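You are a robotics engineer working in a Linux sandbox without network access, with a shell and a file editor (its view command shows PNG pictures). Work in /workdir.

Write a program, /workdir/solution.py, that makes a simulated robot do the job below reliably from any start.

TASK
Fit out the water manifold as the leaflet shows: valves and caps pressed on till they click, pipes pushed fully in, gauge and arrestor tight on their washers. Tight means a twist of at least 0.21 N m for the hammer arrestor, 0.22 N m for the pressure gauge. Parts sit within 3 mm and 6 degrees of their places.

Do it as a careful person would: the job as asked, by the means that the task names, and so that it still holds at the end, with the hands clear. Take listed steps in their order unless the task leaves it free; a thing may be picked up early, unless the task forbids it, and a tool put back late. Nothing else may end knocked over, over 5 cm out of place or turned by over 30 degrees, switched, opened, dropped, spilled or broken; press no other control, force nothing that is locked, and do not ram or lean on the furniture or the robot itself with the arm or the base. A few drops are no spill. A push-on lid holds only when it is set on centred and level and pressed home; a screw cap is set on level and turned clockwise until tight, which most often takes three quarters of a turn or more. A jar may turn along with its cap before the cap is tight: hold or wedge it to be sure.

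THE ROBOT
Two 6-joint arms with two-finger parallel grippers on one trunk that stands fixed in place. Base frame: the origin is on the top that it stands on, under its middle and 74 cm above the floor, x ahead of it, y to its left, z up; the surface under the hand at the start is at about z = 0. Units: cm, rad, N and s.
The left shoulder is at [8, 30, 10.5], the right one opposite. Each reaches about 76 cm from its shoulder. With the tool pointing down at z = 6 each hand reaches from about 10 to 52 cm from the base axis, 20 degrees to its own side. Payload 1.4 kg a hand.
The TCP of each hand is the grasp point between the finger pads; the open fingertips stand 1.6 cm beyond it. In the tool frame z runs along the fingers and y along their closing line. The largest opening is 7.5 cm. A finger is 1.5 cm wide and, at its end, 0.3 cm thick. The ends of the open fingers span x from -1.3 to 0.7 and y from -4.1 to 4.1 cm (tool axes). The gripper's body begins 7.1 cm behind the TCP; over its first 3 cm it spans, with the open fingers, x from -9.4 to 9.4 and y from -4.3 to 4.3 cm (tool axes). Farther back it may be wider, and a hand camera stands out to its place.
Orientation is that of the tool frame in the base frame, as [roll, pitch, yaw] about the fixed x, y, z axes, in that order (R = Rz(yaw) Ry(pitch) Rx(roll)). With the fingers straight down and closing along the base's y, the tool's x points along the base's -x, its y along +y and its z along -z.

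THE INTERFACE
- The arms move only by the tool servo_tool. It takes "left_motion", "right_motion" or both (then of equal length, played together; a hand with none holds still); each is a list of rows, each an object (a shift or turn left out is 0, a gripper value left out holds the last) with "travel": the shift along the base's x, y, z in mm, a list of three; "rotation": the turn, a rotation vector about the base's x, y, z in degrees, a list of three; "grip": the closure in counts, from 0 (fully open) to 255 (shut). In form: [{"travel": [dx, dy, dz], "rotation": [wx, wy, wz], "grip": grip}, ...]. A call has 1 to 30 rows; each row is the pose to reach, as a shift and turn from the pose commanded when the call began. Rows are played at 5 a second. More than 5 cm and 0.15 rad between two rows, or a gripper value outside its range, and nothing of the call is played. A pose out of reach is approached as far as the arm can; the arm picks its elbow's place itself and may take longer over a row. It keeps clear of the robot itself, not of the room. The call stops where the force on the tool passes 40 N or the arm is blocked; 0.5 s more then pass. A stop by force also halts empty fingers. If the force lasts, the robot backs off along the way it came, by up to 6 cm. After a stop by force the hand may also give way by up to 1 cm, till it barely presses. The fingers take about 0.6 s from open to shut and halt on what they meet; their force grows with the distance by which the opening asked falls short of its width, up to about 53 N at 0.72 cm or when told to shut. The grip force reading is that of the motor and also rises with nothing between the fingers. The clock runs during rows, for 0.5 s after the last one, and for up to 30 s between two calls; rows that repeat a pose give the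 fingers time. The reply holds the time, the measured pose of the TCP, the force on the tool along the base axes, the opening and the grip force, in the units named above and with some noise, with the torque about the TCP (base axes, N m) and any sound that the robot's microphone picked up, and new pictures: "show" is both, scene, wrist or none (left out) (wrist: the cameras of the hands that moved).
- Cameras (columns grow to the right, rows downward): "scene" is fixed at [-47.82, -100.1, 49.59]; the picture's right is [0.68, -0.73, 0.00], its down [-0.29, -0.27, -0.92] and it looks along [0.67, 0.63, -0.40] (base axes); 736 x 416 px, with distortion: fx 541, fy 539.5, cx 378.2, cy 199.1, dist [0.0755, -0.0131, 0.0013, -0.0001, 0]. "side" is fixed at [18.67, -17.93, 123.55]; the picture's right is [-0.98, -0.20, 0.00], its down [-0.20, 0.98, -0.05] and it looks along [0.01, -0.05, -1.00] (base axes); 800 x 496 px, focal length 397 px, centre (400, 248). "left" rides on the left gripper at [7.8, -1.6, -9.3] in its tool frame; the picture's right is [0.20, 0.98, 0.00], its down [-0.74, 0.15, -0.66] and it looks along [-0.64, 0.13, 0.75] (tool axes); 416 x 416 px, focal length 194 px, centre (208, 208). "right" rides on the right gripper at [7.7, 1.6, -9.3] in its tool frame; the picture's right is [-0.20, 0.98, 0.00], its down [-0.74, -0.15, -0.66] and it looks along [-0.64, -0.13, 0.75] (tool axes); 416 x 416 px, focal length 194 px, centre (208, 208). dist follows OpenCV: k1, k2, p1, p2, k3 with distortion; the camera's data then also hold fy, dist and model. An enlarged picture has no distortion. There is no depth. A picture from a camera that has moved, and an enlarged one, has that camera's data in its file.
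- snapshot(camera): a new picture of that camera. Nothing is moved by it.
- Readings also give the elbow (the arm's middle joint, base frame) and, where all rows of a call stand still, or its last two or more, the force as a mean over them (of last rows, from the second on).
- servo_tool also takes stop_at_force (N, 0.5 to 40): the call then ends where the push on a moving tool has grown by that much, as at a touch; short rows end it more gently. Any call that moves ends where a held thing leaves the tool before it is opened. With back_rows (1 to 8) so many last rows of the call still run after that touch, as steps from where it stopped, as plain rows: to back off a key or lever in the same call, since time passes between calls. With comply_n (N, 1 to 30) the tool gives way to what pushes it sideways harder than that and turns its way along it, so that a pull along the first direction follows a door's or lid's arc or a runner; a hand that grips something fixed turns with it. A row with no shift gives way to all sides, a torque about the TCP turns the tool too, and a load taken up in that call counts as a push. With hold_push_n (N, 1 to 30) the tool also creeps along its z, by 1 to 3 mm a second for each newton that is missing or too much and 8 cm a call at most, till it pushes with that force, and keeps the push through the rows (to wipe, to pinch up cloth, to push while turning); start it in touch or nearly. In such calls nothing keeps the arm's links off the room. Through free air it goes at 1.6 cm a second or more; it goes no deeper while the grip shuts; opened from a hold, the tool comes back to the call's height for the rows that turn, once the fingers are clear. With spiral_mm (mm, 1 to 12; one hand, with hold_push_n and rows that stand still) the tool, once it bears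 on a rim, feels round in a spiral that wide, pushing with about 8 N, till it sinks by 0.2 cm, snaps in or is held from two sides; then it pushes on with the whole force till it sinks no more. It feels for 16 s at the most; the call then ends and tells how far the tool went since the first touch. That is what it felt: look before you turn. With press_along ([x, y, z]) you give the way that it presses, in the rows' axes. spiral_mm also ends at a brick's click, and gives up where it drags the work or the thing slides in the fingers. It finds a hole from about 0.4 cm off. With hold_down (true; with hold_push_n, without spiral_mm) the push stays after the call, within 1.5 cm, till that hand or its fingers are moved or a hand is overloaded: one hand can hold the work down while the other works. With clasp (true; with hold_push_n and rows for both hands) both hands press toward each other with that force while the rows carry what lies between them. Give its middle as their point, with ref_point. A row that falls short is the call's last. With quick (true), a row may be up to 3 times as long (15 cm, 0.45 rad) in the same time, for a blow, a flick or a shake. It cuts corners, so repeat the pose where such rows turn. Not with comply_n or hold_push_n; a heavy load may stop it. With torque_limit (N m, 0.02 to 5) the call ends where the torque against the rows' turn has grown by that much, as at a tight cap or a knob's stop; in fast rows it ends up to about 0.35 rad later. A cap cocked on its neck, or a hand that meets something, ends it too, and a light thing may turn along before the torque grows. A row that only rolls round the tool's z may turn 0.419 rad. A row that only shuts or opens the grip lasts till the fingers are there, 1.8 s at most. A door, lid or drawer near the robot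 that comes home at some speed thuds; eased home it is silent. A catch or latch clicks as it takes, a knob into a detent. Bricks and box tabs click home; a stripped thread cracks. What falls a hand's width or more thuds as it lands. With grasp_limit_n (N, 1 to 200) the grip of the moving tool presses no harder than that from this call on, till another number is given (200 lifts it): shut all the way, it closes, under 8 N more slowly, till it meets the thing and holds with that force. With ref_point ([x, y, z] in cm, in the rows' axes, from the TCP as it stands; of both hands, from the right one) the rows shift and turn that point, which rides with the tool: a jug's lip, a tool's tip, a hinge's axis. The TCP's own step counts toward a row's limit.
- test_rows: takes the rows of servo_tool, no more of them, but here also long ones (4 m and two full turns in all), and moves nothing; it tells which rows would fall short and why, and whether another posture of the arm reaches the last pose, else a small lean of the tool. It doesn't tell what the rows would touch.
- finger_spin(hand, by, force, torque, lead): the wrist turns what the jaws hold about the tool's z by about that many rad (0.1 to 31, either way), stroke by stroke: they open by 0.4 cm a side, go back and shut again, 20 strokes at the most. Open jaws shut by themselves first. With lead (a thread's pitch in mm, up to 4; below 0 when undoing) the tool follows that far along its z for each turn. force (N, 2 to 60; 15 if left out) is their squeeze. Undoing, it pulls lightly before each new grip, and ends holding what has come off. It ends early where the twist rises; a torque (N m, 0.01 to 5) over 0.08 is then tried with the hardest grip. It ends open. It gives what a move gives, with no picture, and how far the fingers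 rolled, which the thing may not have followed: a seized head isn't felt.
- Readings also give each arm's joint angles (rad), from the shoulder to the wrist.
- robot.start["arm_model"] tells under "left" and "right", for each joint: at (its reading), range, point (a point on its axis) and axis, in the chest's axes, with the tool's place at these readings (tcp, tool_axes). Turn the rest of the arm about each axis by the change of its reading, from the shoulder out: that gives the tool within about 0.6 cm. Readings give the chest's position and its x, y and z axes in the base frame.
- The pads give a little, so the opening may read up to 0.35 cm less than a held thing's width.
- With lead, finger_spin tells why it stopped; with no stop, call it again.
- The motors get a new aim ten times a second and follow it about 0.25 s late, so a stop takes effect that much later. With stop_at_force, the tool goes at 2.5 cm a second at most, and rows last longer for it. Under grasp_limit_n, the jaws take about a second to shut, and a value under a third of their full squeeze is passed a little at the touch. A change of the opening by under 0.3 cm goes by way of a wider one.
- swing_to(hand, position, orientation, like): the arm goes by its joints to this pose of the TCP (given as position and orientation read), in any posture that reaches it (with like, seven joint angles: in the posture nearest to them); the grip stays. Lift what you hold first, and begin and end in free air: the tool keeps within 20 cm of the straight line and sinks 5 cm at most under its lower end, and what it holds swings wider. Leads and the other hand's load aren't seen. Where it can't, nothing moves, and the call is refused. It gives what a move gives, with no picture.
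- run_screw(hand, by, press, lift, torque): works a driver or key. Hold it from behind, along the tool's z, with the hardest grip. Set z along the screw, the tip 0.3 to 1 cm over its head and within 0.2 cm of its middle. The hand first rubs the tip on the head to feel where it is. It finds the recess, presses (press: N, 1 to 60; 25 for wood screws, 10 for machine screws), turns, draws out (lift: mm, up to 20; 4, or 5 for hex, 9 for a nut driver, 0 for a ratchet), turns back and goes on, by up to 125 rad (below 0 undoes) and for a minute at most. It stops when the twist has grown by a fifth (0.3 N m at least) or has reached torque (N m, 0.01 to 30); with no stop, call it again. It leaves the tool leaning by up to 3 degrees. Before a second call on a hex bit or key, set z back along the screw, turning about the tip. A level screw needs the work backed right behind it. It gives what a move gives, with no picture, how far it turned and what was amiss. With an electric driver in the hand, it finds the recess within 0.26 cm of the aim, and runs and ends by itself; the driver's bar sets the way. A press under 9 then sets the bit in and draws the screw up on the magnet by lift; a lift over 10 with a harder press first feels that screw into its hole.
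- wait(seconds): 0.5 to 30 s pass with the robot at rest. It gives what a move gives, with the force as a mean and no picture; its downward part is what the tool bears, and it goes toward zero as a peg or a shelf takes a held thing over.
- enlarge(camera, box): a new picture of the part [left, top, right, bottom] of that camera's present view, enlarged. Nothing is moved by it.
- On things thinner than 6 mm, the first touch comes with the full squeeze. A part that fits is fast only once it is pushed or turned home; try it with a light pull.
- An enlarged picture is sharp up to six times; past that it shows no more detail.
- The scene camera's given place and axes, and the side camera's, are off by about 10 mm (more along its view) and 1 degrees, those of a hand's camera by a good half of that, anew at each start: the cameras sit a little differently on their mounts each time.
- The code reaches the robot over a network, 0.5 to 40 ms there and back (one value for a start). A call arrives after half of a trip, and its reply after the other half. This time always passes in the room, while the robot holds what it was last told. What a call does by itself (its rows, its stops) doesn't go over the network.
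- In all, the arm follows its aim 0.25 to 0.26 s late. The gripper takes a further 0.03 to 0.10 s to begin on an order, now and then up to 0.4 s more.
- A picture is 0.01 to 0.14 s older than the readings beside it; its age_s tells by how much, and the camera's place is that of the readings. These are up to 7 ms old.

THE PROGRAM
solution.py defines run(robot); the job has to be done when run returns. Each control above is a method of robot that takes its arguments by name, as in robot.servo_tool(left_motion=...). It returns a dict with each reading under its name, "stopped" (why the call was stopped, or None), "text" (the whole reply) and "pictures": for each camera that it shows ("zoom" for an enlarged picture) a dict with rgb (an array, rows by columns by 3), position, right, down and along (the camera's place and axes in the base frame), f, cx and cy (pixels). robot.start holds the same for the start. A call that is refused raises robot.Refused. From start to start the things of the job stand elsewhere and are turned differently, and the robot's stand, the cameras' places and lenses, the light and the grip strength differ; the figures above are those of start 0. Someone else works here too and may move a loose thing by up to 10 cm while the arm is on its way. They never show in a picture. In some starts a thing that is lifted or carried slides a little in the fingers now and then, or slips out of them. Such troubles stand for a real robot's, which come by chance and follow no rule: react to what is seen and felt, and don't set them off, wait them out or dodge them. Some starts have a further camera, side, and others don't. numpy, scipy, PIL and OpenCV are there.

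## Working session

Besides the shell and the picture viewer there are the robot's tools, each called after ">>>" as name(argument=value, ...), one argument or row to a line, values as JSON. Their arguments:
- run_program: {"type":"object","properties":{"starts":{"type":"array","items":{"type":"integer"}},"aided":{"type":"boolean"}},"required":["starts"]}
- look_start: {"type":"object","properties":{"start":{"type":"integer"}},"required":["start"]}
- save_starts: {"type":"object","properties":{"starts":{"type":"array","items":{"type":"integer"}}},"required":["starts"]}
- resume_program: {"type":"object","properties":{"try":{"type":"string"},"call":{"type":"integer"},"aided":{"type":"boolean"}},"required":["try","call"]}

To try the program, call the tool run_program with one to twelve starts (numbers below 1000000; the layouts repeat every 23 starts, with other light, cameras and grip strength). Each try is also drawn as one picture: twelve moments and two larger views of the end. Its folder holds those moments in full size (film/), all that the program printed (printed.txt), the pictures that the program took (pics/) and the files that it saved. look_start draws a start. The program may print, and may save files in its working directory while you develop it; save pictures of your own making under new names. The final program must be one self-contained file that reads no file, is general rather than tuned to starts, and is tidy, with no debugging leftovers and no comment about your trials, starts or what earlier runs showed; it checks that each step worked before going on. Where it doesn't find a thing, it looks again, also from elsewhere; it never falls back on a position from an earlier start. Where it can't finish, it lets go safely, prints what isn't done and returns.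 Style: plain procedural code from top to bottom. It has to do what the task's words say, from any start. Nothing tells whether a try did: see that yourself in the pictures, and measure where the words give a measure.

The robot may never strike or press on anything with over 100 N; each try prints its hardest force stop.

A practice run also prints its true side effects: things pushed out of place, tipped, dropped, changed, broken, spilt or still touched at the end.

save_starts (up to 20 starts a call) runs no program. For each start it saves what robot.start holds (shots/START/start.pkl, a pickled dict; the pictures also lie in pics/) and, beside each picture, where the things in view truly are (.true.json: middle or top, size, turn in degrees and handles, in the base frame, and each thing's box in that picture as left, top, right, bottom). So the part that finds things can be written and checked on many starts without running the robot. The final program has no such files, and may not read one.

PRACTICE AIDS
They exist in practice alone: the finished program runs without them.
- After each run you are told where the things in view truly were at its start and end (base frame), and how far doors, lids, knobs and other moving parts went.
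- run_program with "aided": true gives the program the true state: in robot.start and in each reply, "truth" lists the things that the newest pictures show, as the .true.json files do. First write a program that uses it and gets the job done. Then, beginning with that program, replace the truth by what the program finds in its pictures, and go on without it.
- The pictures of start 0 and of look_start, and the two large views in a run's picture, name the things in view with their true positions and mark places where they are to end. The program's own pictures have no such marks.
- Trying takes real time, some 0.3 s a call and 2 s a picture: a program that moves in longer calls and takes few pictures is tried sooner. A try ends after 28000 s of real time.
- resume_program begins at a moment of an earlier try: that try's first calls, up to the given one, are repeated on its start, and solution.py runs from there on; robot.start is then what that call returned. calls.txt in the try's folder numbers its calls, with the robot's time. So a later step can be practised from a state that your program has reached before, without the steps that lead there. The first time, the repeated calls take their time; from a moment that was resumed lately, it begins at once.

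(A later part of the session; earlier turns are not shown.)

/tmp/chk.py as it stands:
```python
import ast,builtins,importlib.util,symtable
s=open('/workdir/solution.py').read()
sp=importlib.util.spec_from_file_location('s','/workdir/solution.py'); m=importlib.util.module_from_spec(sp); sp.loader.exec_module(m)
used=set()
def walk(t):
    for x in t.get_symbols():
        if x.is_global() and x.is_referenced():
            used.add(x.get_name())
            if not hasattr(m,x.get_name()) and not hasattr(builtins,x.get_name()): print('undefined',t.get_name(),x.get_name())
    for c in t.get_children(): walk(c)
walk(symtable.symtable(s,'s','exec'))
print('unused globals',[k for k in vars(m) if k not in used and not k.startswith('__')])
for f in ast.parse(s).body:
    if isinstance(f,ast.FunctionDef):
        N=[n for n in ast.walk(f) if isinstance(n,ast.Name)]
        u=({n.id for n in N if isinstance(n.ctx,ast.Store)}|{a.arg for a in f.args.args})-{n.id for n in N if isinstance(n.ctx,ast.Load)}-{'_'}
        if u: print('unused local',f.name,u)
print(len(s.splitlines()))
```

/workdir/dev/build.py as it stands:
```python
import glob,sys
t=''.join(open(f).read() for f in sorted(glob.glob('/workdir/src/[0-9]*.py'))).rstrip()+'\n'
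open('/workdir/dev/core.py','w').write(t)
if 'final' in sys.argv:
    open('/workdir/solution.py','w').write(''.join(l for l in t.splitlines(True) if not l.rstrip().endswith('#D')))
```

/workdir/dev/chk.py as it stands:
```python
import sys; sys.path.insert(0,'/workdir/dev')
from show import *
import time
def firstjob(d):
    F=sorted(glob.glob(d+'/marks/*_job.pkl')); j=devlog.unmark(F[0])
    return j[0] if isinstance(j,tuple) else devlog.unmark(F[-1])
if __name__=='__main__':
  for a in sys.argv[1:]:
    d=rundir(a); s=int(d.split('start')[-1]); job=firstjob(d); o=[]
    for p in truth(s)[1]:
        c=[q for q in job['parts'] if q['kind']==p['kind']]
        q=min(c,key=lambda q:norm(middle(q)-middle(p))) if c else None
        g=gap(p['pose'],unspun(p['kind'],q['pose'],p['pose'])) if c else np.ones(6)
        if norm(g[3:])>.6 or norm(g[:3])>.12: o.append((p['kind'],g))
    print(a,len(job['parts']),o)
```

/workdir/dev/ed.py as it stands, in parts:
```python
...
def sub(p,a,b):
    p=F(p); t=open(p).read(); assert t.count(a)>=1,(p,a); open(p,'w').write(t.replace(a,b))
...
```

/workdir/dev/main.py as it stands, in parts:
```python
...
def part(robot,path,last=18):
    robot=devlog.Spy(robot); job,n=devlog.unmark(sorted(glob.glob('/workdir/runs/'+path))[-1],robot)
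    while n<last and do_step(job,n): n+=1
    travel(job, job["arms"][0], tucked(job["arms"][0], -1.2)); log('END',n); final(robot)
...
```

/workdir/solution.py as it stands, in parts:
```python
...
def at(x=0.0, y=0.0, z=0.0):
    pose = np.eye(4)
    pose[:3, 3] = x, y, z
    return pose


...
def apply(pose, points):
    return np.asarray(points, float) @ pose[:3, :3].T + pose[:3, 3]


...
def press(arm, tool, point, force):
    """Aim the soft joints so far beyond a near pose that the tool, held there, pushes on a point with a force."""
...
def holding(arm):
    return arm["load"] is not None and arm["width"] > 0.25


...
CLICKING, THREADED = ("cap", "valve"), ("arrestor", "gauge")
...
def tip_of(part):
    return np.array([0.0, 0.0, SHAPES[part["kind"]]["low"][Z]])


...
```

```bash
cd /workdir; awk '/STEP 1[0-3] pipe/{p=1} /STEP 14/{p=0} p' runs/035_start121/printed.txt | grep -E "STEP|push|SIGHT|IN PLACE|MOVE|shut|check_hold" | cut -c1-210 | head -110
```

```text
(no output)
```

```bash
cd /workdir; for s in 116 117 118 121 122 123 124 125 126 127 129 134; do echo $s; dev/lg 035_start$s | grep -E "IN PLACE pipe" | cut -c1-120; done
```

```text
116
 940 927.6 IN PLACE pipe 264 0.387 0.387 0.743 [-0. -0.26 0.56 -0.07 -0.04 -0.01]
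1058 968.8 IN PLACE pipe 277 0.361 0.361 0.715 [-0. -0.28 -0.24 -0.04 0.05 -0.03]
1156 1015.0 IN PLACE pipe 291 0.433 0.433 0.704 [-0. -0.28 -0.03 -0.05 0.01 -0.02]
1274 1110.2 IN PLACE pipe 311 0.412 0.412 0.76 [-0. -0.38 -0.09 -0.1 0.02 -0.02]
117
 893 848.1 IN PLACE pipe 243 0.404 0.404 0.764 [-0. -0.38 -0.34 -0.07 0.04 -0.02]
 956 884.4 IN PLACE pipe 255 0.385 0.385 0.752 [-0. -0.35 -0.06 -0.08 0.03 -0.03]
1068 927.9 IN PLACE pipe 266 0.454 0.454 0.755 [-0. -0.39 0.02 -0.03 -0.01 -0.02]
1135 984.8 IN PLACE pipe 286 0.456 0.456 0.797 [-0. -0.46 -0.08 -0.13 0.01 -0.02]
118
1011 1023.6 IN PLACE pipe 294 0.387 0.387 0.767 [-0. -0.43 -0.1 -0.13 0.02 -0.02]
1282 1124.4 IN PLACE pipe 316 0.347 0.347 0.737 [-0. -0.3 -0.17 0.03 0.04 -0.02]
1445 1222.7 IN PLACE pipe 343 0.425 0.425 0.749 [-0. -0.3 -0.42 -0.06 0.02 -0.02]
1521 1276.8 IN PLACE pipe 359 0.424 0.424 0.789 [-0. -0.51 -0.23 -0.12 0.02 -0.03]
121
1098 1001.4 IN PLACE pipe 274 0.308 0.308 0.762 [-0. -0.44 -0.02 -0.14 0.04 -0.02]
1570 1276.2 IN PLACE pipe 335 0.47 0.47 0.705 [0. -0.78 -0.42 -0.03 0.02 -0.03]
1725 1350.6 IN PLACE pipe 352 0.384 0.384 0.741 [-0. 0.04 -0.34 -0.01 0.02 -0.01]
1999 1467.4 IN PLACE pipe 375 0.303 0.303 0.801 [-0. -0.03 -0.43 -0.06 0.02 -0.01]
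122
 841 975.8 IN PLACE pipe 239 0.38 0.38 0.769 [0. -0.4 -0.15 -0.11 0.03 -0.03]
 921 1026.9 IN PLACE pipe 252 0.402 0.402 0.747 [-0. -0.43 0.35 -0.05 -0.02 -0.03]
1034 1078.3 IN PLACE pipe 266 0.468 0.468 0.759 [-0. -0.39 0.12 -0.06 -0.02 -0.03]
1123 1122.0 IN PLACE pipe 279 0.43 0.43 0.726 [0. -0.13 -0.18 -0.04 0.01 -0.02]
123
 871 1025.5 IN PLACE pipe 229 0.303 0.303 0.751 [-0. -0.2 -0.21 -0.07 0.04 -0.02]
 962 1076.3 IN PLACE pipe 244 0.317 0.317 0.735 [-0. -0.34 -0.11 -0.06 0.04 -0.03]
1090 1132.1 IN PLACE pipe 260 0.409 0.409 0.742 [-0. -0.42 0.24 -0.02 -0.02 -0.03]
1148 1179.3 IN PLACE pipe 273 0.361 0.361 0.774 [-0. -0.12 0.04 -0.06 0.01 -0.02]
124
1364 1569.2 IN PLACE pipe 361 0.332 0.332 0.748 [0. 0. 0.05 -0.05 -0.01 -0.01]
1417 1611.3 IN PLACE pipe 375 0.321 0.321 0.733 [0. 0.01 0.04 -0.05 0.01 -0.02]
1501 1656.2 IN PLACE pipe 391 0.387 0.387 0.76 [-0. -0.37 0.11 -0.1 -0.01 -0.02]
1590 1732.8 IN PLACE pipe 411 0.374 0.374 0.792 [-0. -0.46 -0.09 -0.1 0.02 -0.03]
125
 727 938.7 IN PLACE pipe 225 0.356 0.356 0.756 [-0. -0.23 -0.13 -0.09 0.03 -0.02]
 792 979.7 IN PLACE pipe 237 0.393 0.393 0.729 [-0. -0.31 0.04 -0.09 0.01 -0.02]
 877 1023.2 IN PLACE pipe 249 0.437 0.437 0.747 [-0. -0.36 -0.07 -0.05 0.02 -0.02]
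 956 1077.6 IN PLACE pipe 265 0.409 0.409 0.772 [-0. -0.33 -0.12 -0.1 0.02 -0.02]
126
 767 897.4 IN PLACE pipe 233 0.342 0.342 0.769 [-0. -0.36 -0.07 -0.08 0.01 -0.02]
 851 947.4 IN PLACE pipe 248 0.371 0.371 0.721 [0. -0.36 -0.43 -0.07 0.04 -0.02]
 967 984.5 IN PLACE pipe 260 0.407 0.407 0.752 [0. -0.36 -0.14 -0.06 0.01 -0.02]
1024 1033.9 IN PLACE pipe 274 0.346 0.346 0.808 [0. -0.5 -0.2 -0.09 0.01 -0.02]
127
1019 947.5 IN PLACE pipe 221 0.324 0.324 0.755 [-0. -0.23 0.01 -0.09 0.02 -0.02]
1152 1006.9 IN PLACE pipe 237 0.374 0.374 0.696 [0. -0.3 0.08 -0.05 0.02 -0.02]
1302 1060.8 IN PLACE pipe 250 0.431 0.431 0.749 [0. -0.34 -0.03 -0.04 -0.01 -0.02]
1372 1104.1 IN PLACE pipe 263 0.364 0.364 0.805 [0. -0.53 -0.33 -0.13 0.03 -0.03]
129
1046 1074.6 IN PLACE pipe 262 0.368 0.368 0.774 [-0. -0.29 0.03 -0.06 0.01 -0.02]
1142 1137.3 IN PLACE pipe 281 0.326 0.326 0.694 [0. -0.31 -0.29 -0.01 0.05 -0.02]
1258 1184.1 IN PLACE pipe 293 0.423 0.423 0.759 [0. -0.28 -0.11 -0.06 0. -0.02]
1305 1230.9 IN PLACE pipe 307 0.383 0.383 0.796 [-0. -0.05 -0.06 -0.09 -0. -0.01]
134
1199 1499.2 IN PLACE pipe 300 0.33 0.33 0.748 [-0. -0.42 -0.08 -0.12 0.02 -0.02]
1239 1548.5 IN PLACE pipe 314 0.331 0.331 0.728 [-0. -0.3 -0.03 -0.13 0.02 -0.03]
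1295 1591.2 IN PLACE pipe 326 0.388 0.388 0.772 [-0. -0.48 -0.11 -0.12 -0. -0.02]
1346 1633.4 IN PLACE pipe 338 0.391 0.391 0.758 [-0. -0.24 -0.05 -0.1 0.02 -0.02]
```

```bash
cd /workdir; W=150 dev/lg 035_start121 | awk '/STEP 1[0-3] pipe/{p=1} /STEP 14/{p=0} p' | grep -E "STEP|push|SIGHT|IN PLACE|MOVE|shut|check_hold" | head -120
```

```text
 886 950.0 STEP 10 pipe red 14.7
1042 954.7 MOVE pipe right 1.6 4.004 True [-5.56 35.5 1.75] [-1. -0. -0.] [1.17 0.26 1.9 0.91 0.15 1.13]
1063 973.9 shut 1.44
1065 975.6 check_hold pipe 265 0.566 0.63 [-0.04 0.24 -0.23 0.02 -0.02 -0.06] [-2.25 -0.02 1.57] 1.44
1077 979.8 check_hold pipe 266 0.471 0.468 [-0.15 0.95 -0.83 0.01 0.06 0.12] [-2.24 0.04 1.68] 1.44
1078 979.8 SIGHT pipe [1.72 0. 3.06] [-0.24 0.94 0.67] drift [0.03 -0.03 -0.04] [0.3 0.2 1.7]
1081 985.2 push 2 [-0.13 0.07 1.93] [0.22 4.59 1.24] [-10.1 -0.1 2.1]
1082 985.2 check_hold pipe 268 0.469 0.473 [-0.01 0.07 -0.07 0. 0. 0.] [-2.24 0.04 1.69] 1.44
1083 985.2 SIGHT pipe [-0.25 0.09 2.13] [0.22 4.66 1.31] drift [0.22 -0.05 0.07] [-10.1 -0.1 2.1]
1086 990.6 push 2 [-0.24 0.09 0.04] [0.01 0.63 0.3] [-4.8 -0.1 -3.]
1087 990.6 check_hold pipe 270 0.471 0.558 [-0.03 -0.01 -0.13 -0.01 0.01 0.] [-2.24 0.05 1.69] 1.44
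1088 990.6 SIGHT pipe [-0.1 0.07 -0.04] [0.01 0.62 0.43] drift [0.15 -0.07 0.08] [-4.8 -0.1 -3.]
1089 992.4 push 4.0 [-0.09 0.08 -0.08] [-0.04 0.62 0.13] [-3.6 -1.8 -2.6]
1090 993.9 push 7.0 [-0.08 0.09 -0.15] [-0.09 0.45 0.24] [-8.2 -0.6 -1.3]
1091 995.5 push 10.0 [-0.09 0.09 -0.22] [0.01 0.45 0.49] [-10.9 1.3 -1.4]
1093 996.8 check_hold pipe 272 0.504 0.568 [-0.03 -0.09 -0.12 -0.01 0. -0.] [-2.25 0.05 1.69] 1.44
1094 996.8 SIGHT pipe [-0.1 0.1 0.01] [-0.05 0.93 0.78] drift [0.03 0.02 0.03] [2.5 -1.3 -0.7]
1098 1001.4 IN PLACE pipe 274 0.308 0.308 0.762 [-0. -0.44 -0.02 -0.14 0.04 -0.02]
1098 1001.4 STEP 11 pipe red 3.9
1215 1001.4 MOVE pipe right 1.6 19.525 True [-5.54 43.53 1.68] [-1. -0. -0.] [1.12 0.66 1.34 1.17 -0.1 1.08]
1233 1060.9 shut 1.48
1235 1063.0 check_hold pipe 282 0.516 0.533 [0.15 0.64 -1.71 -0.13 0.02 -0.05] [-1.24 0.03 1.05] 1.48
1238 1074.1 check_hold pipe 283 0.712 0.76 [-0.04 -0.12 0.45 0.01 -0.02 -0.01] [-1.23 0.01 1.04] 1.44
1244 1082.0 STEP 11 pipe red 3.9
1364 1082.0 MOVE pipe right 1.6 25.519 True [-18.85 -26.76 0.82] [1. 0. -0.] [-1.72 0.25 1.98 0.91 -0.08 1.4]
1380 1102.5 shut 1.48
1382 1104.3 check_hold pipe 294 0.718 0.794 [0.06 -1.62 -0.55 0.01 -0.01 -0.02] [-1.08 -0.01 0.63] 1.48
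1384 1106.4 check_hold pipe 295 0.714 0.789 [0.01 -0.04 -0.08 -0. 0. 0.] [-1.09 -0.01 0.63] 1.48
1390 1114.4 STEP 11 pipe red 3.9
1406 1114.4 MOVE pipe right 1.6 31.478 True [-18.78 -26.67 0.81] [1. 0. -0.] [-1.71 0.25 1.98 0.91 -0.08 1.4]
1417 1132.1 shut 1.44
1419 1133.8 check_hold pipe 301 0.708 0.773 [0.09 -1.48 -1. -0.1 -0. -0.07] [-1.15 0. 0.61] 1.44
1421 1135.9 check_hold pipe 302 0.72 0.786 [-0. 0.01 0.03 0. -0. -0.01] [-1.15 0. 0.6] 1.44
1427 1143.9 STEP 11 pipe red 3.9
1432 1143.9 MOVE pipe right 1.6 37.224 False [-18.83 -26.47 0.82] [1. 0. -0.] [-1.43 0.24 1.96 0.99 0.36 1.69]
1448 1162.4 shut 1.48
1450 1164.2 check_hold pipe 313 0.663 0.713 [-0.17 -0.56 -0.46 -0.09 0.01 -0.07] [-2.18 0.01 1.62] 1.44
1453 1177.0 check_hold pipe 314 0.6 0.622 [-0.17 1.31 -0.5 0.05 0.03 0.07] [-2.13 0.03 1.69] 1.44
1459 1188.5 STEP 11 pipe red 3.9
1507 1188.5 MOVE pipe left 1.6 30.57 True [16.12 44.39 0.8] [-1. 0. 0.] [-0.5 0.61 1.43 1.1 -0.09 -1.23]
1530 1229.2 shut 1.48
1532 1231.2 check_hold pipe 324 0.521 0.572 [0.01 0.69 0.11 -0.21 0.01 -0.05] [-2.41 -0.01 0.92] 1.44
1544 1246.7 check_hold pipe 325 0.402 0.491 [-0.01 0.05 -0.07 0.01 -0. -0.] [-2.4 -0.01 0.91] 1.44
1545 1246.7 SIGHT pipe [1.44 -0.85 3.4] [0.47 -0.28 0.06] drift [0.01 -0.07 0.02] [1.8 -5.9 1.]
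1548 1252.6 push 2 [-0.26 0.33 1.82] [1.2 1.73 -2.28] [-6. 7.3 -0.7]
1549 1252.6 check_hold pipe 327 0.444 0.527 [0.01 -0. 0.13 -0.01 -0.01 0.] [-2.4 -0.01 0.92] 1.44
1550 1252.6 SIGHT pipe [-0.27 0.25 2.35] [1.2 1.65 -2.37] drift [0.55 -0.01 -0.03] [-6. 7.3 -0.7]
1553 1258.5 push 2 [-0.61 0.32 2.29] [1.44 2.52 -3.29] [-6.3 2.8 0.8]
1554 1258.5 check_hold pipe 329 0.483 0.553 [0.01 -0.06 0.1 -0. -0. 0.] [-2.41 -0.02 0.92] 1.44
1555 1258.5 SIGHT pipe [-0.47 0.17 2.32] [1.43 2.41 -3.32] drift [0.59 -0.01 -0.] [-6.3 2.8 0.8]
1558 1265.0 push 2 [-0.39 0.25 0.12] [0.65 0.17 -0.24] [-4.2 5.5 -0.8]
1559 1265.0 check_hold pipe 331 0.437 0.552 [0. -0.19 0.02 -0.01 -0. -0.] [-2.42 -0.02 0.92] 1.44
1560 1265.0 SIGHT pipe [0.07 -0.04 -0.04] [0.65 0.02 -0.13] drift [0.43 -0.01 -0.05] [-4.2 5.5 -0.8]
1561 1266.7 push 4.0 [0.04 -0.02 -0.14] [0.71 -0.1 -0.17] [-5.1 2. 2.3]
1562 1268.3 push 7.0 [-0.01 -0.02 -0.31] [0.72 -0.38 -0.17] [-8.9 5.8 1.2]
1563 1269.8 push 10.0 [-0.01 -0.01 -0.44] [0.73 -0.61 -0.11] [-10.4 5.3 1.8]
1565 1271.2 check_hold pipe 333 0.454 0.559 [0. -0.18 0.02 -0.01 -0. -0.] [-2.42 -0.02 0.91] 1.44
1566 1271.2 SIGHT pipe [0.03 -0.05 -0.04] [0.66 -0.26 -0.81] drift [0.31 -0.01 0.01] [-1.4 2.2 -1.4]
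1570 1276.2 IN PLACE pipe 335 0.47 0.47 0.705 [0. -0.78 -0.42 -0.03 0.02 -0.03]
1570 1276.2 STEP 12 pipe blue -3.9
1665 1276.2 MOVE pipe right 1.6 4.717 True [-5.58 39.47 1.76] [-1. 0. -0.] [1.14 0.46 1.64 1.04 -0.02 1.1]
1683 1307.1 shut 1.48
1685 1309.0 check_hold pipe 341 0.553 0.578 [0. 0.12 -1.52 -0.08 0.04 -0.07] [-2.4 0.03 1.08] 1.48
1693 1316.0 check_hold pipe 342 0.501 0.526 [0. -0. 0.33 0.01 -0.02 -0.02] [-2.4 0.01 1.06] 1.44
1694 1316.0 SIGHT pipe [1.64 0.07 3.12] [0.29 0.38 0.05] drift [0.05 0.01 0.02] [0.9 0.6 2.3]
1697 1321.3 push 2 [-0.03 0.04 1.84] [-0.72 4.64 -0.43] [-8.9 -2.2 1.1]
1698 1321.3 check_hold pipe 344 0.468 0.471 [-0. -0.12 -0.04 -0. 0. -0.01] [-2.4 0.01 1.05] 1.44
1699 1321.3 SIGHT pipe [-0.04 0.02 2.01] [-0.72 4.53 -0.39] drift [0.22 0.04 0.05] [-8.9 -2.2 1.1]
1700 1323.0 push 4.0 [-0.03 -0.01 1.92] [-0.83 4.75 -0.38] [-10.1 -1.4 1.5]
1701 1324.6 push 7.0 [0.04 -0.05 0.77] [-0.56 2.5 -0.33] [-10. 1.1 0.]
1702 1326.1 push 7.0 [0.05 -0.05 0.72] [-0.49 2.39 -0.34] [-10.85 0.33 -0.83]
1703 1327.6 push 10.0 [0.06 -0.11 0.55] [-0.26 1.78 -0.4] [-11.7 0.4 0.3]
1705 1329.0 check_hold pipe 346 0.487 0.499 [-0. -0.04 0.03 0. -0. -0.] [-2.39 0.01 1.05] 1.44
1706 1329.0 SIGHT pipe [0.04 0. 0.65] [-0.26 2.58 -0.66] drift [0.05 0.05 0.01] [0.7 0.3 1.3]
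1707 1330.7 push 4.8 [0.09 -0.05 0.42] [-0.2 1.96 -0.54] [-6. 0.1 -0.6]
1708 1332.3 push 4.8 [0.1 -0.05 0.39] [-0.2 1.85 -0.54] [-6.78 -0.42 -1.71]
1709 1333.8 push 8.4 [-0. -0.09 0.29] [-0.25 1.68 -0.54] [-9.5 -0.2 -1.5]
1710 1335.3 push 12.0 [0.12 -0.2 0.09] [-0.36 1.28 -0.48] [-12.8 1.1 -0.2]
1712 1336.7 check_hold pipe 348 0.501 0.516 [-0. -0.1 0.06 0. -0. -0.01] [-2.39 0.01 1.04] 1.44
1713 1336.7 SIGHT pipe [0.06 0.01 0.4] [-0.2 1.86 -0.72] drift [0.02 -0.02 0.04] [2.2 -1. -0.3]
1714 1338.5 push 5.6 [0.08 -0. 0.17] [0.03 1.19 -0.32] [-5.8 -0.5 0.3]
1715 1340.0 push 5.6 [0.09 -0. 0.14] [0.03 1.08 -0.32] [-5.4 0.23 0.85]
1716 1341.5 push 9.8 [-0.07 -0. -0.41] [0.05 0.01 -0.2] [-11.9 -0.5 -1.6]
1717 1343.1 push 9.8 [-0.07 -0. -0.41] [0.05 0.01 -0.2] [-12.03 -0.56 -1.56]
1718 1344.6 push 14.0 [0.13 -0.22 -0.48] [-0.05 -0.22 -0.43] [-13.3 0.7 -0.1]
1720 1346.0 check_hold pipe 350 0.514 0.52 [-0. -0.06 0.06 0. -0. -0.] [-2.39 0.01 1.04] 1.44
1721 1346.0 SIGHT pipe [0.07 0. -0.09] [0.21 0.75 -0.67] drift [0.02 0.01 0.04] [-3.3 0.7 -4.]
1725 1350.6 IN PLACE pipe 352 0.384 0.384 0.741 [-0. 0.04 -0.34 -0.01 0.02 -0.01]
1725 1350.6 STEP 13 pipe blue -9.3
1916 1405.2 STEP 13 pipe blue -9.3
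1931 1405.2 MOVE pipe right 1.6 4.977 True [-5.2 27.36 1.01] [-1. -0. -0.] [1.16 -0.05 2.29 0.78 0.31 1.14]
1955 1430.0 shut 1.44
1957 1431.8 check_hold pipe 364 0.411 0.435 [-0.12 1.04 -0.32 -0.13 0.01 0.] [-2.3 0.01 1.55] 1.44
1973 1439.0 check_hold pipe 365 0.513 0.549 [-0.02 -0.42 -0.06 -0.02 0. -0.03] [-2.32 0.02 1.52] 1.44
1974 1439.0 SIGHT pipe [1.8 0.15 3.14] [0.41 -0.52 0.2] drift [0. -0.03 -0.01] [0.9 -0.8 1.5]
1977 1444.9 push 2 [-0.45 -0.06 2.05] [-0.43 5.77 -1.88] [-12.1 1.7 4.]
1978 1444.9 check_hold pipe 367 0.23 0.584 SLID [0.02 -3.25 0.11 -0.08 -0.04 -0.02] [-2.39 -0.02 1.51] 1.44
1979 1444.9 SIGHT pipe [-0.23 -0.11 2.17] [-0.5 2.52 -1.95] drift [0.21 -0.03 0.06] [-12.1 1.7 4.]
1982 1450.6 push 2 [-0.81 0.2 2.28] [-0.1 6.54 -1.33] [-9.6 -1.6 0.4]
1983 1450.6 check_hold pipe 369 0.535 0.56 [-0.01 0. -0.02 0. 0. 0.] [-2.39 -0.02 1.51] 1.44
1984 1450.6 SIGHT pipe [-0.65 0.2 2.34] [-0.1 6.54 -1.3] drift [0.27 0.04 0.04] [-9.6 -1.6 0.4]
1987 1456.5 push 2 [-0.44 -0. 0.04] [0.52 1.41 -0.17] [-5.5 1.9 -4.]
1988 1456.5 check_hold pipe 371 0.486 0.514 [0.01 -0.15 0.04 -0.01 -0. -0.01] [-2.4 -0.02 1.5] 1.44
1989 1456.5 SIGHT pipe [-0.03 -0.07 -0.09] [0.52 1.26 -0.22] drift [0.14 0.05 0.06] [-5.5 1.9 -4.]
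1990 1458.3 push 4.0 [-0.02 -0.08 -0.11] [0.41 1.09 -0.13] [-2.9 -1.3 0.3]
1991 1459.8 push 7.0 [-0. -0.12 -0.16] [0.36 0.86 -0.26] [-6.6 -1.7 0.9]
1992 1461.4 push 10.0 [0.01 -0.14 -0.21] [0.15 0.68 -0.21] [-9.6 -0.7 0.3]
1994 1462.7 check_hold pipe 373 0.486 0.499 [0. -0.07 0.01 -0. -0. -0.] [-2.4 -0.02 1.5] 1.44
1995 1462.7 SIGHT pipe [-0.04 -0.08 -0.07] [0.29 1.07 -0.18] drift [0. -0.01 0.02] [-0.3 0.4 -0.2]
1999 1467.4 IN PLACE pipe 375 0.303 0.303 0.801 [-0. -0.03 -0.43 -0.06 0.02 -0.01]
```

```bash
cd /workdir; cp -r src old/src_1815; cat dev/ed.py; python - <<'E'
import sys; sys.path.insert(0,'dev')
from ed import sub
sub(80, '''    # A pipe may catch in its fitting where it halts, so it goes home in one stroke.
    ahead = aim @ at(z=-0.2 if part["kind"] == "pipe" else max(out - 0.6, -0.2))
    if out > -0.9 and holding(arm):
        press(arm, ahead @ inv(part["held"]), apply(ahead, tip_of(part)), -force * aim[:3, Z])
''', '''    # A pipe jams where the soft wrist leans ahead of it, so the hand gets behind it and takes it home in one stroke.
    stroke = [out + 1.0, -0.2] if force > 4 and out > -0.05 else [-0.2]
    for depth in stroke if part["kind"] == "pipe" else [max(out - 0.6, -0.2)]:
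        ahead = aim @ at(z=depth)
        if out > -0.9 and holding(arm):
            press(arm, ahead @ inv(part["held"]), apply(ahead, tip_of(part)), -force * aim[:3, Z])
''')
sub(80, '''        if done and out < (0.45 if part["kind"] == "pipe" else 0.3):
            return True
        if part["kind"] not in CLICKING + THREADED and out < 0.12 * (1 + attempt):
            return True
    return False
''', '''        if done and out < (0.22 if part["kind"] == "pipe" else 0.3):
            return True
        if part["kind"] not in CLICKING + THREADED and out < 0.12 * (1 + attempt):
            return True
    return done and part["kind"] == "pipe" and out < 0.45
''')
E
python dev/build.py final; python /tmp/chk.py | grep -v "undefined top"; awk 'length>120' solution.py; diff solution.py old/solution_1652.py; head -30 dev/dry.py
```

```text
import glob
def F(p): return glob.glob('/workdir/src/%s*.py'%p)[0] if '/' not in str(p) else p
def sub(p,a,b):
    p=F(p); t=open(p).read(); assert t.count(a)>=1,(p,a); open(p,'w').write(t.replace(a,b))
def put(p,new):
    "replace (or append) the top-level functions given in new"
    import re
    p=F(p); t=open(p).read()
    for f in re.split(r'\n\n\n(?=def )',new.strip('\n')):
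        name=re.match(r'def (\w+)',f).group(1); m=re.search(r'^def %s\(.*?\n\n\n'%name,t,re.S|re.M)
        t=t[:m.start()]+f+'\n\n\n'+t[m.end():] if m else t+f+'\n\n\n'
    open(p,'w').write(t)
def cut(p,*names):
    import re
    p=F(p); t=open(p).read()
    for name in names:
        m=re.search(r'^def %s\(.*?\n\n\n'%name,t,re.S|re.M); t=t[:m.start()]+t[m.end():]
    open(p,'w').write(t)
unused globals ['run']
2030
1503,1504c1503
<     if part["kind"] == "valve":
<         # A valve may roll between the fingers, the farther where they hold it by its thin stem.
---
>     if arm["width"] < 1:
1506c1505
<                  for spin in np.linspace(-0.8, 0.8, 15) if abs(spin) < 0.4 or arm["width"] < 1]
---
>                  for spin in np.linspace(-0.8, 0.8, 7)]
1708,1713c1707,1710
<     # A pipe jams where the soft wrist leans ahead of it, so the hand gets behind it and takes it home in one stroke.
<     stroke = [out + 1.0, -0.2] if force > 4 and out > -0.05 else [-0.2]
<     for depth in stroke if part["kind"] == "pipe" else [max(out - 0.6, -0.2)]:
<         ahead = aim @ at(z=depth)
<         if out > -0.9 and holding(arm):
<             press(arm, ahead @ inv(part["held"]), apply(ahead, tip_of(part)), -force * aim[:3, Z])
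---
>     # A pipe may catch in its fitting where it halts, so it goes home in one stroke.
>     ahead = aim @ at(z=-0.2 if part["kind"] == "pipe" else max(out - 0.6, -0.2))
>     if out > -0.9 and holding(arm):
>         press(arm, ahead @ inv(part["held"]), apply(ahead, tip_of(part)), -force * aim[:3, Z])
1837c1834
<         if done and out < (0.22 if part["kind"] == "pipe" else 0.3):
---
>         if done and out < (0.45 if part["kind"] == "pipe" else 0.3):
1841c1838
<     return done and part["kind"] == "pipe" and out < 0.45
---
>     return False
import sys; sys.path.insert(0,'/workdir/dev')
import main,core,devlog,glob,show
from core import *
core.set_jaws=lambda arm,w: arm.update(width=w)
def stub(arm,path):
    job=core._job
    return '' if min(clearance(arm_balls(arm,path,7.5),body(job,arm),5),elbow_room(arm,path))>.3 else 'no'
core.objection=stub
def load(s,k=0):
    if s[0]=='L':
        job=load('019_start25'); n=int(s[1:]); M,P=show.truth(n); rng=np.random.default_rng(n)
        for a in job['arms']:
            a['stand']=inv(M)@a['foot']@at(rng.uniform(-2,2)*(n>22)); a['trim']=a['trim']*0; a['trim'][9:12]=rng.normal(0,.04,3)*(n>22); a['joints']=a['aim']=a['berth']
        job['parts']=[dict(p,colour=p['colour'] if p['colour'] in('red','blue') else '',fitted=False,spread=ON_A_TOP) for p in P]
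        job['fixtures'][1]['pose']=at(24); job['fixtures'][2]['pose']=at(40)
    else: job,n=devlog.unmark(sorted(glob.glob(show.rundir(s)+'/marks/*_job.pkl'))[k])
    for a in job['arms']:
        a['grasps']={}; a['objections']={}; a.setdefault('berth',tucked(a,-1.2))
        if 'first' not in a: a['first']=solve(inv(a['foot'])@at(39.8,29.5*a['side'],11.8)@turn(Y,np.pi)); calibrate(a)
        if s[0]=='L': a['pedestal']=a['stand']
    first=job['arms'][0]; leaning = np.array([1.7 * first["side"], 0.35, 1.1, 1.48, 0.0, 0.0])
    if (abs(tool_at(first, leaning)[:2, 3]) < np.multiply(WORKPLACE, 0.75)).all(): first['berth']=leaning
    job.setdefault('fallen',set()); core._job=job; return job
if __name__=='__main__':
    a,b=0,18
    for s in sys.argv[1:]:
        if ':' in s: a,b=map(int,s.split(':')); continue
        print(s,main.dry(load(s),a,b).replace('2:MISSING 3:MISSING ',''),flush=True)
```

```bash
cd /workdir; ls dev; cat dev/devlog.py; cat src/65_grasp.py
```

```text
__pycache__
ba.py
body.py
build.py
cal1.pkl
cal1.py
cal2.pkl
cal3.py
chk.py
cm.pkl
col.pkl
core.py
devlog.py
dims.py
dry.py
dryall
ed.py
ex.py
exp.py
fing.py
fixed2.pkl
hold.py
kin.py
lev.py
lg
lies.py
main.py
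none.py
old70.py
parts.py
pf.py
probe.py
probe2.py
pv.py
show.py
sing.py
sm.py
sw.pkl
t1.py
t2.py
t3.py
t4.py
t5.py
trace.py
tri.py
vis0.py
vw.py
vy.py
vz.py
whole.py
why.py
import faulthandler,pickle,os,time,numpy as np,cv2
np.set_printoptions(precision=2,suppress=True,linewidth=200)
cv2.setNumThreads(1)
S={'f':None,'n':0,'t':0.0,'calls':0,'on':False}
def log(*a):
    if S['on']:
        if S['f'] is None: S['f']=open('log.txt','w')
        print('%4d %6.1f'%(S['calls'],S['t']),*[round(float(x),3) if isinstance(x,(float,np.floating)) else x for x in a],file=S['f'],flush=True)
    elif S.get('echo'): print(*a)
def keep(view,arm,picture):
    view['id']=S['n']; S['n']+=1
    if S['on']:
        os.makedirs('views',exist_ok=True)
        pickle.dump(dict(view,arm=arm['name'],call=S['calls'],raw={k:v for k,v in picture.items() if k!='rgb'},truth=S.get('truth')),open('views/%04d.pkl'%view['id'],'wb'))
def mark(name,obj):
    if S['on']:
        os.makedirs('marks',exist_ok=True)
        class P(pickle.Pickler):
            def persistent_id(s,o): return 'robot' if isinstance(o,Spy) else 'grasps' if type(o) is dict and 'washer' in o else None
        P(open('marks/%04d_%s.pkl'%(S['calls'],name),'wb')).dump((obj,S['n']))
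def unmark(path,robot=None):
    class U(pickle.Unpickler):
        def find_class(s,m,n): return (robot.Refused if robot else KeyError) if n=='Refused' else super().find_class(m,n)
        def persistent_load(s,i): return robot if i=='robot' else {}
    obj,S['n']=U(open(path,'rb')).load(); S['calls']=int(os.path.basename(path)[:4]); return obj
SKIP=('left_','right_','chest','time_s','right joints','left joints','stops so far')
class Spy:
    def __init__(s,robot): s.r=robot; s.start=robot.start; s.Refused=robot.Refused; S['on']=True; s.t0=time.time(); s.dog=open('stall.txt','w'); faulthandler.dump_traceback_later(S.get('stall',900),exit=True,file=s.dog)
    def __getattr__(s,k):
        def f(**kw):
            assert time.time()-s.t0<S.get('limit',3400),'dev time limit'
            faulthandler.dump_traceback_later(S.get('stall',900),exit=True,file=s.dog)
            r=getattr(s.r,k)(**kw); S['calls']+=1; S['t']=r.get('time_s',S['t'])
            if r.get('pictures'): S['truth']=r.get('truth')
            t=[l for l in r.get('text','').split('\n') if l and not l.startswith(SKIP) and '.png' not in l]
            if t and k not in('snapshot','enlarge','test_rows'): log('   >>',k,' | '.join(t)[:400])
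            return r
        return f
# ---------------------------------------------------------------- choosing grasps

FLIP = np.array([SAME, turn(Y, np.pi)])
ROUND = all_round(Z, 24)
# The turns that leave a part looking the same.
ALIKE = {"washer": (FLIP[:, None] @ at(z=-0.25) @ ROUND).reshape(-1, 4, 4) + (at(z=0.25) - SAME),
         "pipe": (FLIP[:, None] @ ROUND).reshape(-1, 4, 4), "arrestor": ROUND, "gauge": ROUND, "cap": ROUND,
         "valve": SAME[None], "handle": all_round(Z, 2)}
# Where a part can be pinched: a frame whose y is the closing line, the width there, how far beyond
# the TCP that frame lies, and what it costs to fit the part when held so.
PINCHES = {
    "washer": [(at(z=0.25), 3.2, 1.0, 0), (at(z=0.25), 3.2, 1.42, 3)],
    "arrestor": [(at(z=3.9), 2.77, 0.0, 0), (at(z=4.4), 2.77, 0.5, 1), (at(z=7), 2.77, 0.3, 4)],
    "gauge": [(at(z=3.27), 5.16, 0.2, 0), (at(z=3.27), 5.16, 0.7, 1)],
    "cap": [(at(z=1.7), 2.52, 0.3, 0), (at(z=1.5), 2.52, 0.6, 1), (at(z=2.3), 2.52, 0.9, 8)],
    "valve": [(at(z=z) @ turn(Z, yaw * QUARTER), 2.8, depth, cost)
              for z, yaws, depth, cost in ((3.6, (1, 3), 0.2, 0), (4.4, (1, 3), 0.4, 2), (1.4, (0, 2), 0.4, 9))
              for yaw in yaws] + [(at(z=6.65) @ yaw, 0.8, 0.95, np.inf) for yaw in all_round(Z, 8)]
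             + [(OUTLET @ at(z=2.75) @ roll, 2.4, 0.6, np.inf) for roll in ROUND],
    "pipe": [(at(z=z), 1.6, 0.95, cost) for z, cost in ((2.2, 0), (1, 1), (0, 2), (3.5, 3), (-0.8, 4))],
    "handle": [(at(z=1.05), 1.6, 0.8, 0), (at(z=1.05) @ turn(Z, QUARTER), 4.0, 0.8, 3),
               (at(1.2, 0, 1.05), 1.6, 0.9, np.inf), (at(z=0.9) @ turn(Z, QUARTER), 4.0, 1.1, np.inf)],
}
# The turns in which a part can be set down on the table on its way.
RESTS = {"washer": [SAME], "arrestor": [SAME, turn(Y, 1.6)], "gauge": [SAME, turn(Y, 1.15)],
         "cap": [SAME, turn(Y, QUARTER)], "valve": [SAME, turn(Y, QUARTER), turn(Y, -QUARTER)],
         "pipe": [turn(Y, QUARTER)], "handle": [SAME, turn(X, QUARTER)]}
# Where the hand cannot lean enough to set these down level, it may leave them tipped by this much, to settle.
TIPS = {"washer": all_round(Z, 8) @ turn(Y, 0.45), "gauge": [turn(Y, 0.8)], "cap": [turn(Y, 0.45)],
        "handle": [turn(X, -0.36), turn(X, 0.36)]}
HAND_CORNERS = np.array([(0.6, 0, 1.45, 1), (-0.85, 0, 1.45, 1), (-9.9, 0, -6.1, 1), (10.4, 0, -9.1, 1)]).T
SPARE = 1.8


def resting(kind, pose, level=0.0):
    """The pose raised or lowered till the part's lowest point is at that level."""
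    return at(z=level - apply(pose, SHAPES[kind]["points"])[:, Z].min()) @ pose


def grasps(arm, kind):
    """The ways to hold a part, each with the tool's pose on it and the opening with which the fingers come."""
    if kind in arm["grasps"]:
        return arm["grasps"][kind]
    found = arm["grasps"][kind] = []
    leans = np.radians(np.arange(-180, 180, 5 if kind in ("washer", "pipe", "handle") else 10))
    for (frame, width, depth, cost), lean in itertools.product(PINCHES[kind], leans):
        # Leaning fingers make a pinch with the very tips by their lower corners.
        pose = frame @ turn(Y, np.pi + lean) @ at(np.clip(lean, -0.4, 0.4) * (depth > 1.2), 0, -depth)
        if clearance(moved(pose, hand_balls(arm, width + 0.4)), [{"kind": kind, "pose": SAME}]) > 0.1:
            slant = abs(lean) - 1.3 if kind == "pipe" else lean
            # A washer that the camera sees edge on cannot be measured in the hand, and so cannot be fitted.
            blind = kind == "washer" and abs(unit((inv(frame) @ pose @ arm["camera"])[:3, 3])[Z]) < 0.27
            found.append({"arm": arm, "pose": pose, "width": width, "depth": depth, "spare": SPARE, "blind": blind,
                          "cost": cost + 10 * slant ** 2 if abs(slant) < 0.9 and not blind else np.inf})
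            if kind == "handle":
                found.append(dict(found[-1], spare=3.4, cost=np.inf))
    return found


def free_spots(job, part):
    """Bare places on the table that are handy for the one arm, for the other and for both.

    The strip in line with the manifold is left out: the racks there look just like the table.
    """
    across = np.r_[np.arange(-23, -14, 2.0), np.arange(2, 17, 2.0)]
    spots = np.array(list(itertools.product(across, np.arange(-45, 46, 3.0), [1.0], [0.0])))
    things = around(job, job["arms"][0], part)
    room = np.array([clearance(spot[None], things, 9.0) for spot in spots])
    distances = np.array([norm(spots[:, :2] - arm["stand"][:2, 3], axis=1) for arm in job["arms"]])
    reach, cramped, chosen = abs(distances - 32), (room < 4.5) | (distances.min(0) < 20), []
    for awkward in (*reach, reach.max(0), reach.max(0)):
        taken = [norm(spots - spot, axis=1) < 8 for spot in chosen]
        best = np.argmax(room - (awkward / 7) ** 2 - 99 * np.any([cramped, *taken], axis=0))
        chosen.append(spots[best])
    return [at(*spot[:2]) for spot in chosen]


def way_out(arm, tool):
    """The way up that keeps both open fingers off what lies between them."""
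    way = upward(arm, tool)
    return unit(way - tool[:3, Y] * (tool[:3, Y] @ way))


def crowding(job, part, place, grasp, joints, slack=0.0):
    """What it costs that the hand, coming down to this grasp and shutting, nears things or cannot see past them."""
    arm, things, opening = grasp["arm"], around(job, grasp["arm"], part), grasp["width"] + grasp["spare"]
    balls, folded = arm_balls(arm, joints, opening), elbow_room(arm, joints)
    if headroom(balls) < -0.12 - 2 * slack or folded < -slack:
        return np.inf
    out = way_out(arm, place @ grasp["pose"])
    # A washer falls the last of its way, so the shut fingers stay higher with it.
    shut = moved(at(z=0.7 * (part["kind"] == "washer")) @ place @ grasp["pose"], hand_balls(arm, grasp["width"] - 0.2))
    balls = np.vstack([shut, balls, moved(at(*2 * out), balls), moved(at(*5 * out), balls)])
    rooms = np.array([clearance(balls, [thing], 1.0) for thing in things])
    above = eased(arm, at(*4.5 * out) @ tool_at(arm, joints[-1]))
    if rooms.min() < -0.1 - slack or leeway(above) < -0.02 or not permitted(job, arm, [above, *joints[::-1]], opening):
        return np.inf
    eye, points = (place @ grasp["pose"] @ arm["camera"])[:3, 3], apply(place, SHAPES[part["kind"]]["edges"][:40, :3])
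    unseen = sum(hidden_by(thing, eye, points, 0.3).mean() for thing in things)
    skimming = headroom(balls[balls[:, 3] > 2]) < 1.8
    return (8 * ((1 - rooms) ** 2).sum() + 100 * (0.1 - rooms).clip(0).sum() + 12 * max(1.2 - folded, 0)
            + 20 * unseen ** 2 + 5 * skimming)


def reachable(job, kind, places, fitting, ways):
    """The pairs of a place and a grasp that one arm can take.

    Each row holds their two numbers, the cost, the posture there and one on the way to it.
    """
    arm, poses = ways[0]["arm"], np.array([grasp["pose"] for grasp in ways])
    widths, spares, depths = np.array([(grasp["width"], grasp["spare"], grasp["depth"]) for grasp in ways]).T
    rises = np.einsum("pi,gij->pgj", places[:, Z], poses)
    slope = abs(rises[..., Y])
    steepest = np.where(fitting, 0.8, 0.1 if kind == "pipe" else 0.98)[:, None]
    lowest = (rises @ HAND_CORNERS).min(2) - (slope - 0.1).clip(0) * (widths + spares) / 2
    # A pinch with the very tips is sure only where they have the table or the manifold's plate to come down on.
    perched = ~fitting & (places[:, Z, 3] > 1.2) & (abs(places[:, X, 3]) > SHAPES["manifold"]["high"][X])
    place, way = np.nonzero((slope < steepest) & (rises[..., Z] < -0.2) & (lowest > 0.03)
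                            & ~np.outer(perched, depths > 1.2))
    tools, fitting = places[place] @ poses[way], fitting[place]
    before = tools.copy()
    before[:, :3, 3] += np.where(fitting[:, None], (FITS[kind][1] + 0.7) * places[place, :3, Z], 2.5 * UP)
    joints, backed = joints_for(arm, tools), joints_for(arm, before)
    slack = np.minimum(leeway(joints), leeway(backed) + 0.03)
    cost = 30 * (0.25 - slack).clip(0) ** 2 + 4 * (1 + tools[:, Z, Z]) + 10 * slope[place, way]
    cost += 4 * (widths[way] < 1) + spares[way] - SPARE + 0.1 * abs(joints[:, 5]) + outstretched(joints)
    if kind in THREADED:
        cost += fitting * 40 / (0.1 + np.bincount(way, fitting & (slack > 0.04))[way])
    for tool in job["setbacks"]:
        cost += 6 * np.exp(-((tools - tool) ** 2 @ [3, 3, 3, 0.05]).sum(1))
    return np.c_[place, way, cost, joints, backed][slack > 0.04]


def least_of(values, groups, count):
    least = np.full(count, np.inf)
    np.minimum.at(least, groups, values)
    return least


def plan(job, part, goal, stopovers=(), later=None, tips=()):
    """The first move on the cheapest way to take a part to its goal, perhaps by way of the stopovers; or None.

    A stage is a pose of the part, and a hold is one grasp of it at one stage. Given the job as it will
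    stand later, the part has to wait for that at a stopover.
    """
    kind = part["kind"]
    stages, ways, holds = [part["pose"], goal, *stopovers], [], []
    poses = [(pose, k, False) for k, pose in enumerate(stages)]
    poses += [(resting(kind, pose @ tip), k, True) for pose, k, _ in poses[2:] for tip in tips]
    places, stage_of, tipped = map(np.array, zip(*[(pose @ alike, k, tip) for pose, k, tip in poses
                                                   for alike in ALIKE[kind] if k != 1 or alike[Z, Z] > 0]))
    for arm in job["arms"]:
        holds.append(reachable(job, kind, places, stage_of == 1, grasps(arm, kind)))
        holds[-1][:, 1] += len(ways)
        ways += grasps(arm, kind)
    holds = np.vstack(holds)
    place, way, cost = holds[:, 0].astype(int), holds[:, 1].astype(int), holds[:, 2]
    stage, fitting_cost, checked = stage_of[place], np.array([grasp["cost"] for grasp in ways])[way], set()
    unsettled = np.where(tipped[place], np.inf, 0)
    for _ in range(1000):
        puts = [np.where(stage == 1, cost + fitting_cost, np.inf)]
        takes = [cost + unsettled + least_of(puts[0], way, len(ways))[way]]
        for _ in range(3 if len(stopovers) else 0):
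            puts.append(np.where(stage > 1, cost + 6 + least_of(takes[-1], stage, len(stages))[stage], np.inf))
            takes.append(cost + unsettled + least_of(puts[-1], way, len(ways))[way])
        totals = [np.min(take[stage == 0], initial=np.inf) for take in takes]
        if later:
            totals[0] = np.inf
        if min(totals) == np.inf:
            break
        steps, here = [], 0
        for level in range(np.argmin(totals), -1, -1):
            steps.append(np.argmin(np.where(stage == here, takes[level], np.inf)))
            steps.append(np.argmin(np.where(way == way[steps[-1]], puts[level], np.inf)))
            here = stage[steps[-1]]
        if checked.issuperset(steps):
            log("plan", kind, len(holds), len(checked), np.array(totals), ways[way[steps[0]]]["arm"]["name"], ways[way[steps[0]]]["width"], cost[steps], holds[steps[:2], 3:9].ravel())  #D
            return dict(ways[way[steps[0]]], part=part, start=places[place[steps[0]]], end=places[place[steps[1]]],
                        rest=stages[stage[steps[1]]], final=len(steps) == 2, total=min(totals))
        for k in set(steps) - checked:
            postures = holds[k, 3:].reshape(2, 6)[:1 + (stage[k] == 1)]
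            cost[k] += crowding(later if later and stage[k] else job, part, places[place[k]], ways[way[k]], postures)
            checked.add(k)
    return None


def total(move):
    return move["total"] if move else np.inf


def stopovers_for(job, part):
    """The poses in which a part can be set down on its way."""
    kind, things = part["kind"], around(job, job["arms"][0], part)
    places = [resting(kind, spot @ yaw @ rest) for spot in free_spots(job, part) for rest in RESTS[kind]
              for yaw in all_round(Z, 1 if len(ALIKE[kind]) > 2 and rest[Z, Z] > 0.9 else 8)]
    balls = np.c_[SHAPES[kind]["edges"][:60, :3], np.ones(60)]
    return [place for place in places if clearance(moved(place, balls), things) > 0]


def next_move(job, parts, goal):
    """Which of these parts to take, and how: straight to the goal or, if that is awkward, to a better place first."""
    moves = [None]
    for part in parts:
        part["pose"] = resting(part["kind"], part["pose"], max(heights(part).min(), 0))
        moves.append(plan(job, part, goal))
    if min(map(total, moves)) > 16:
        moves += [plan(job, part, goal, stopovers_for(job, part)) for part in parts]
    if min(map(total, moves)) > 60:
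        moves += [plan(job, part, goal, stopovers_for(job, part), tips=TIPS[part["kind"]])
                  for part in parts if part["kind"] == "washer" or part["kind"] in TIPS and part["pose"][Z, Z] < 0.3]
    return min(moves, key=total)
```

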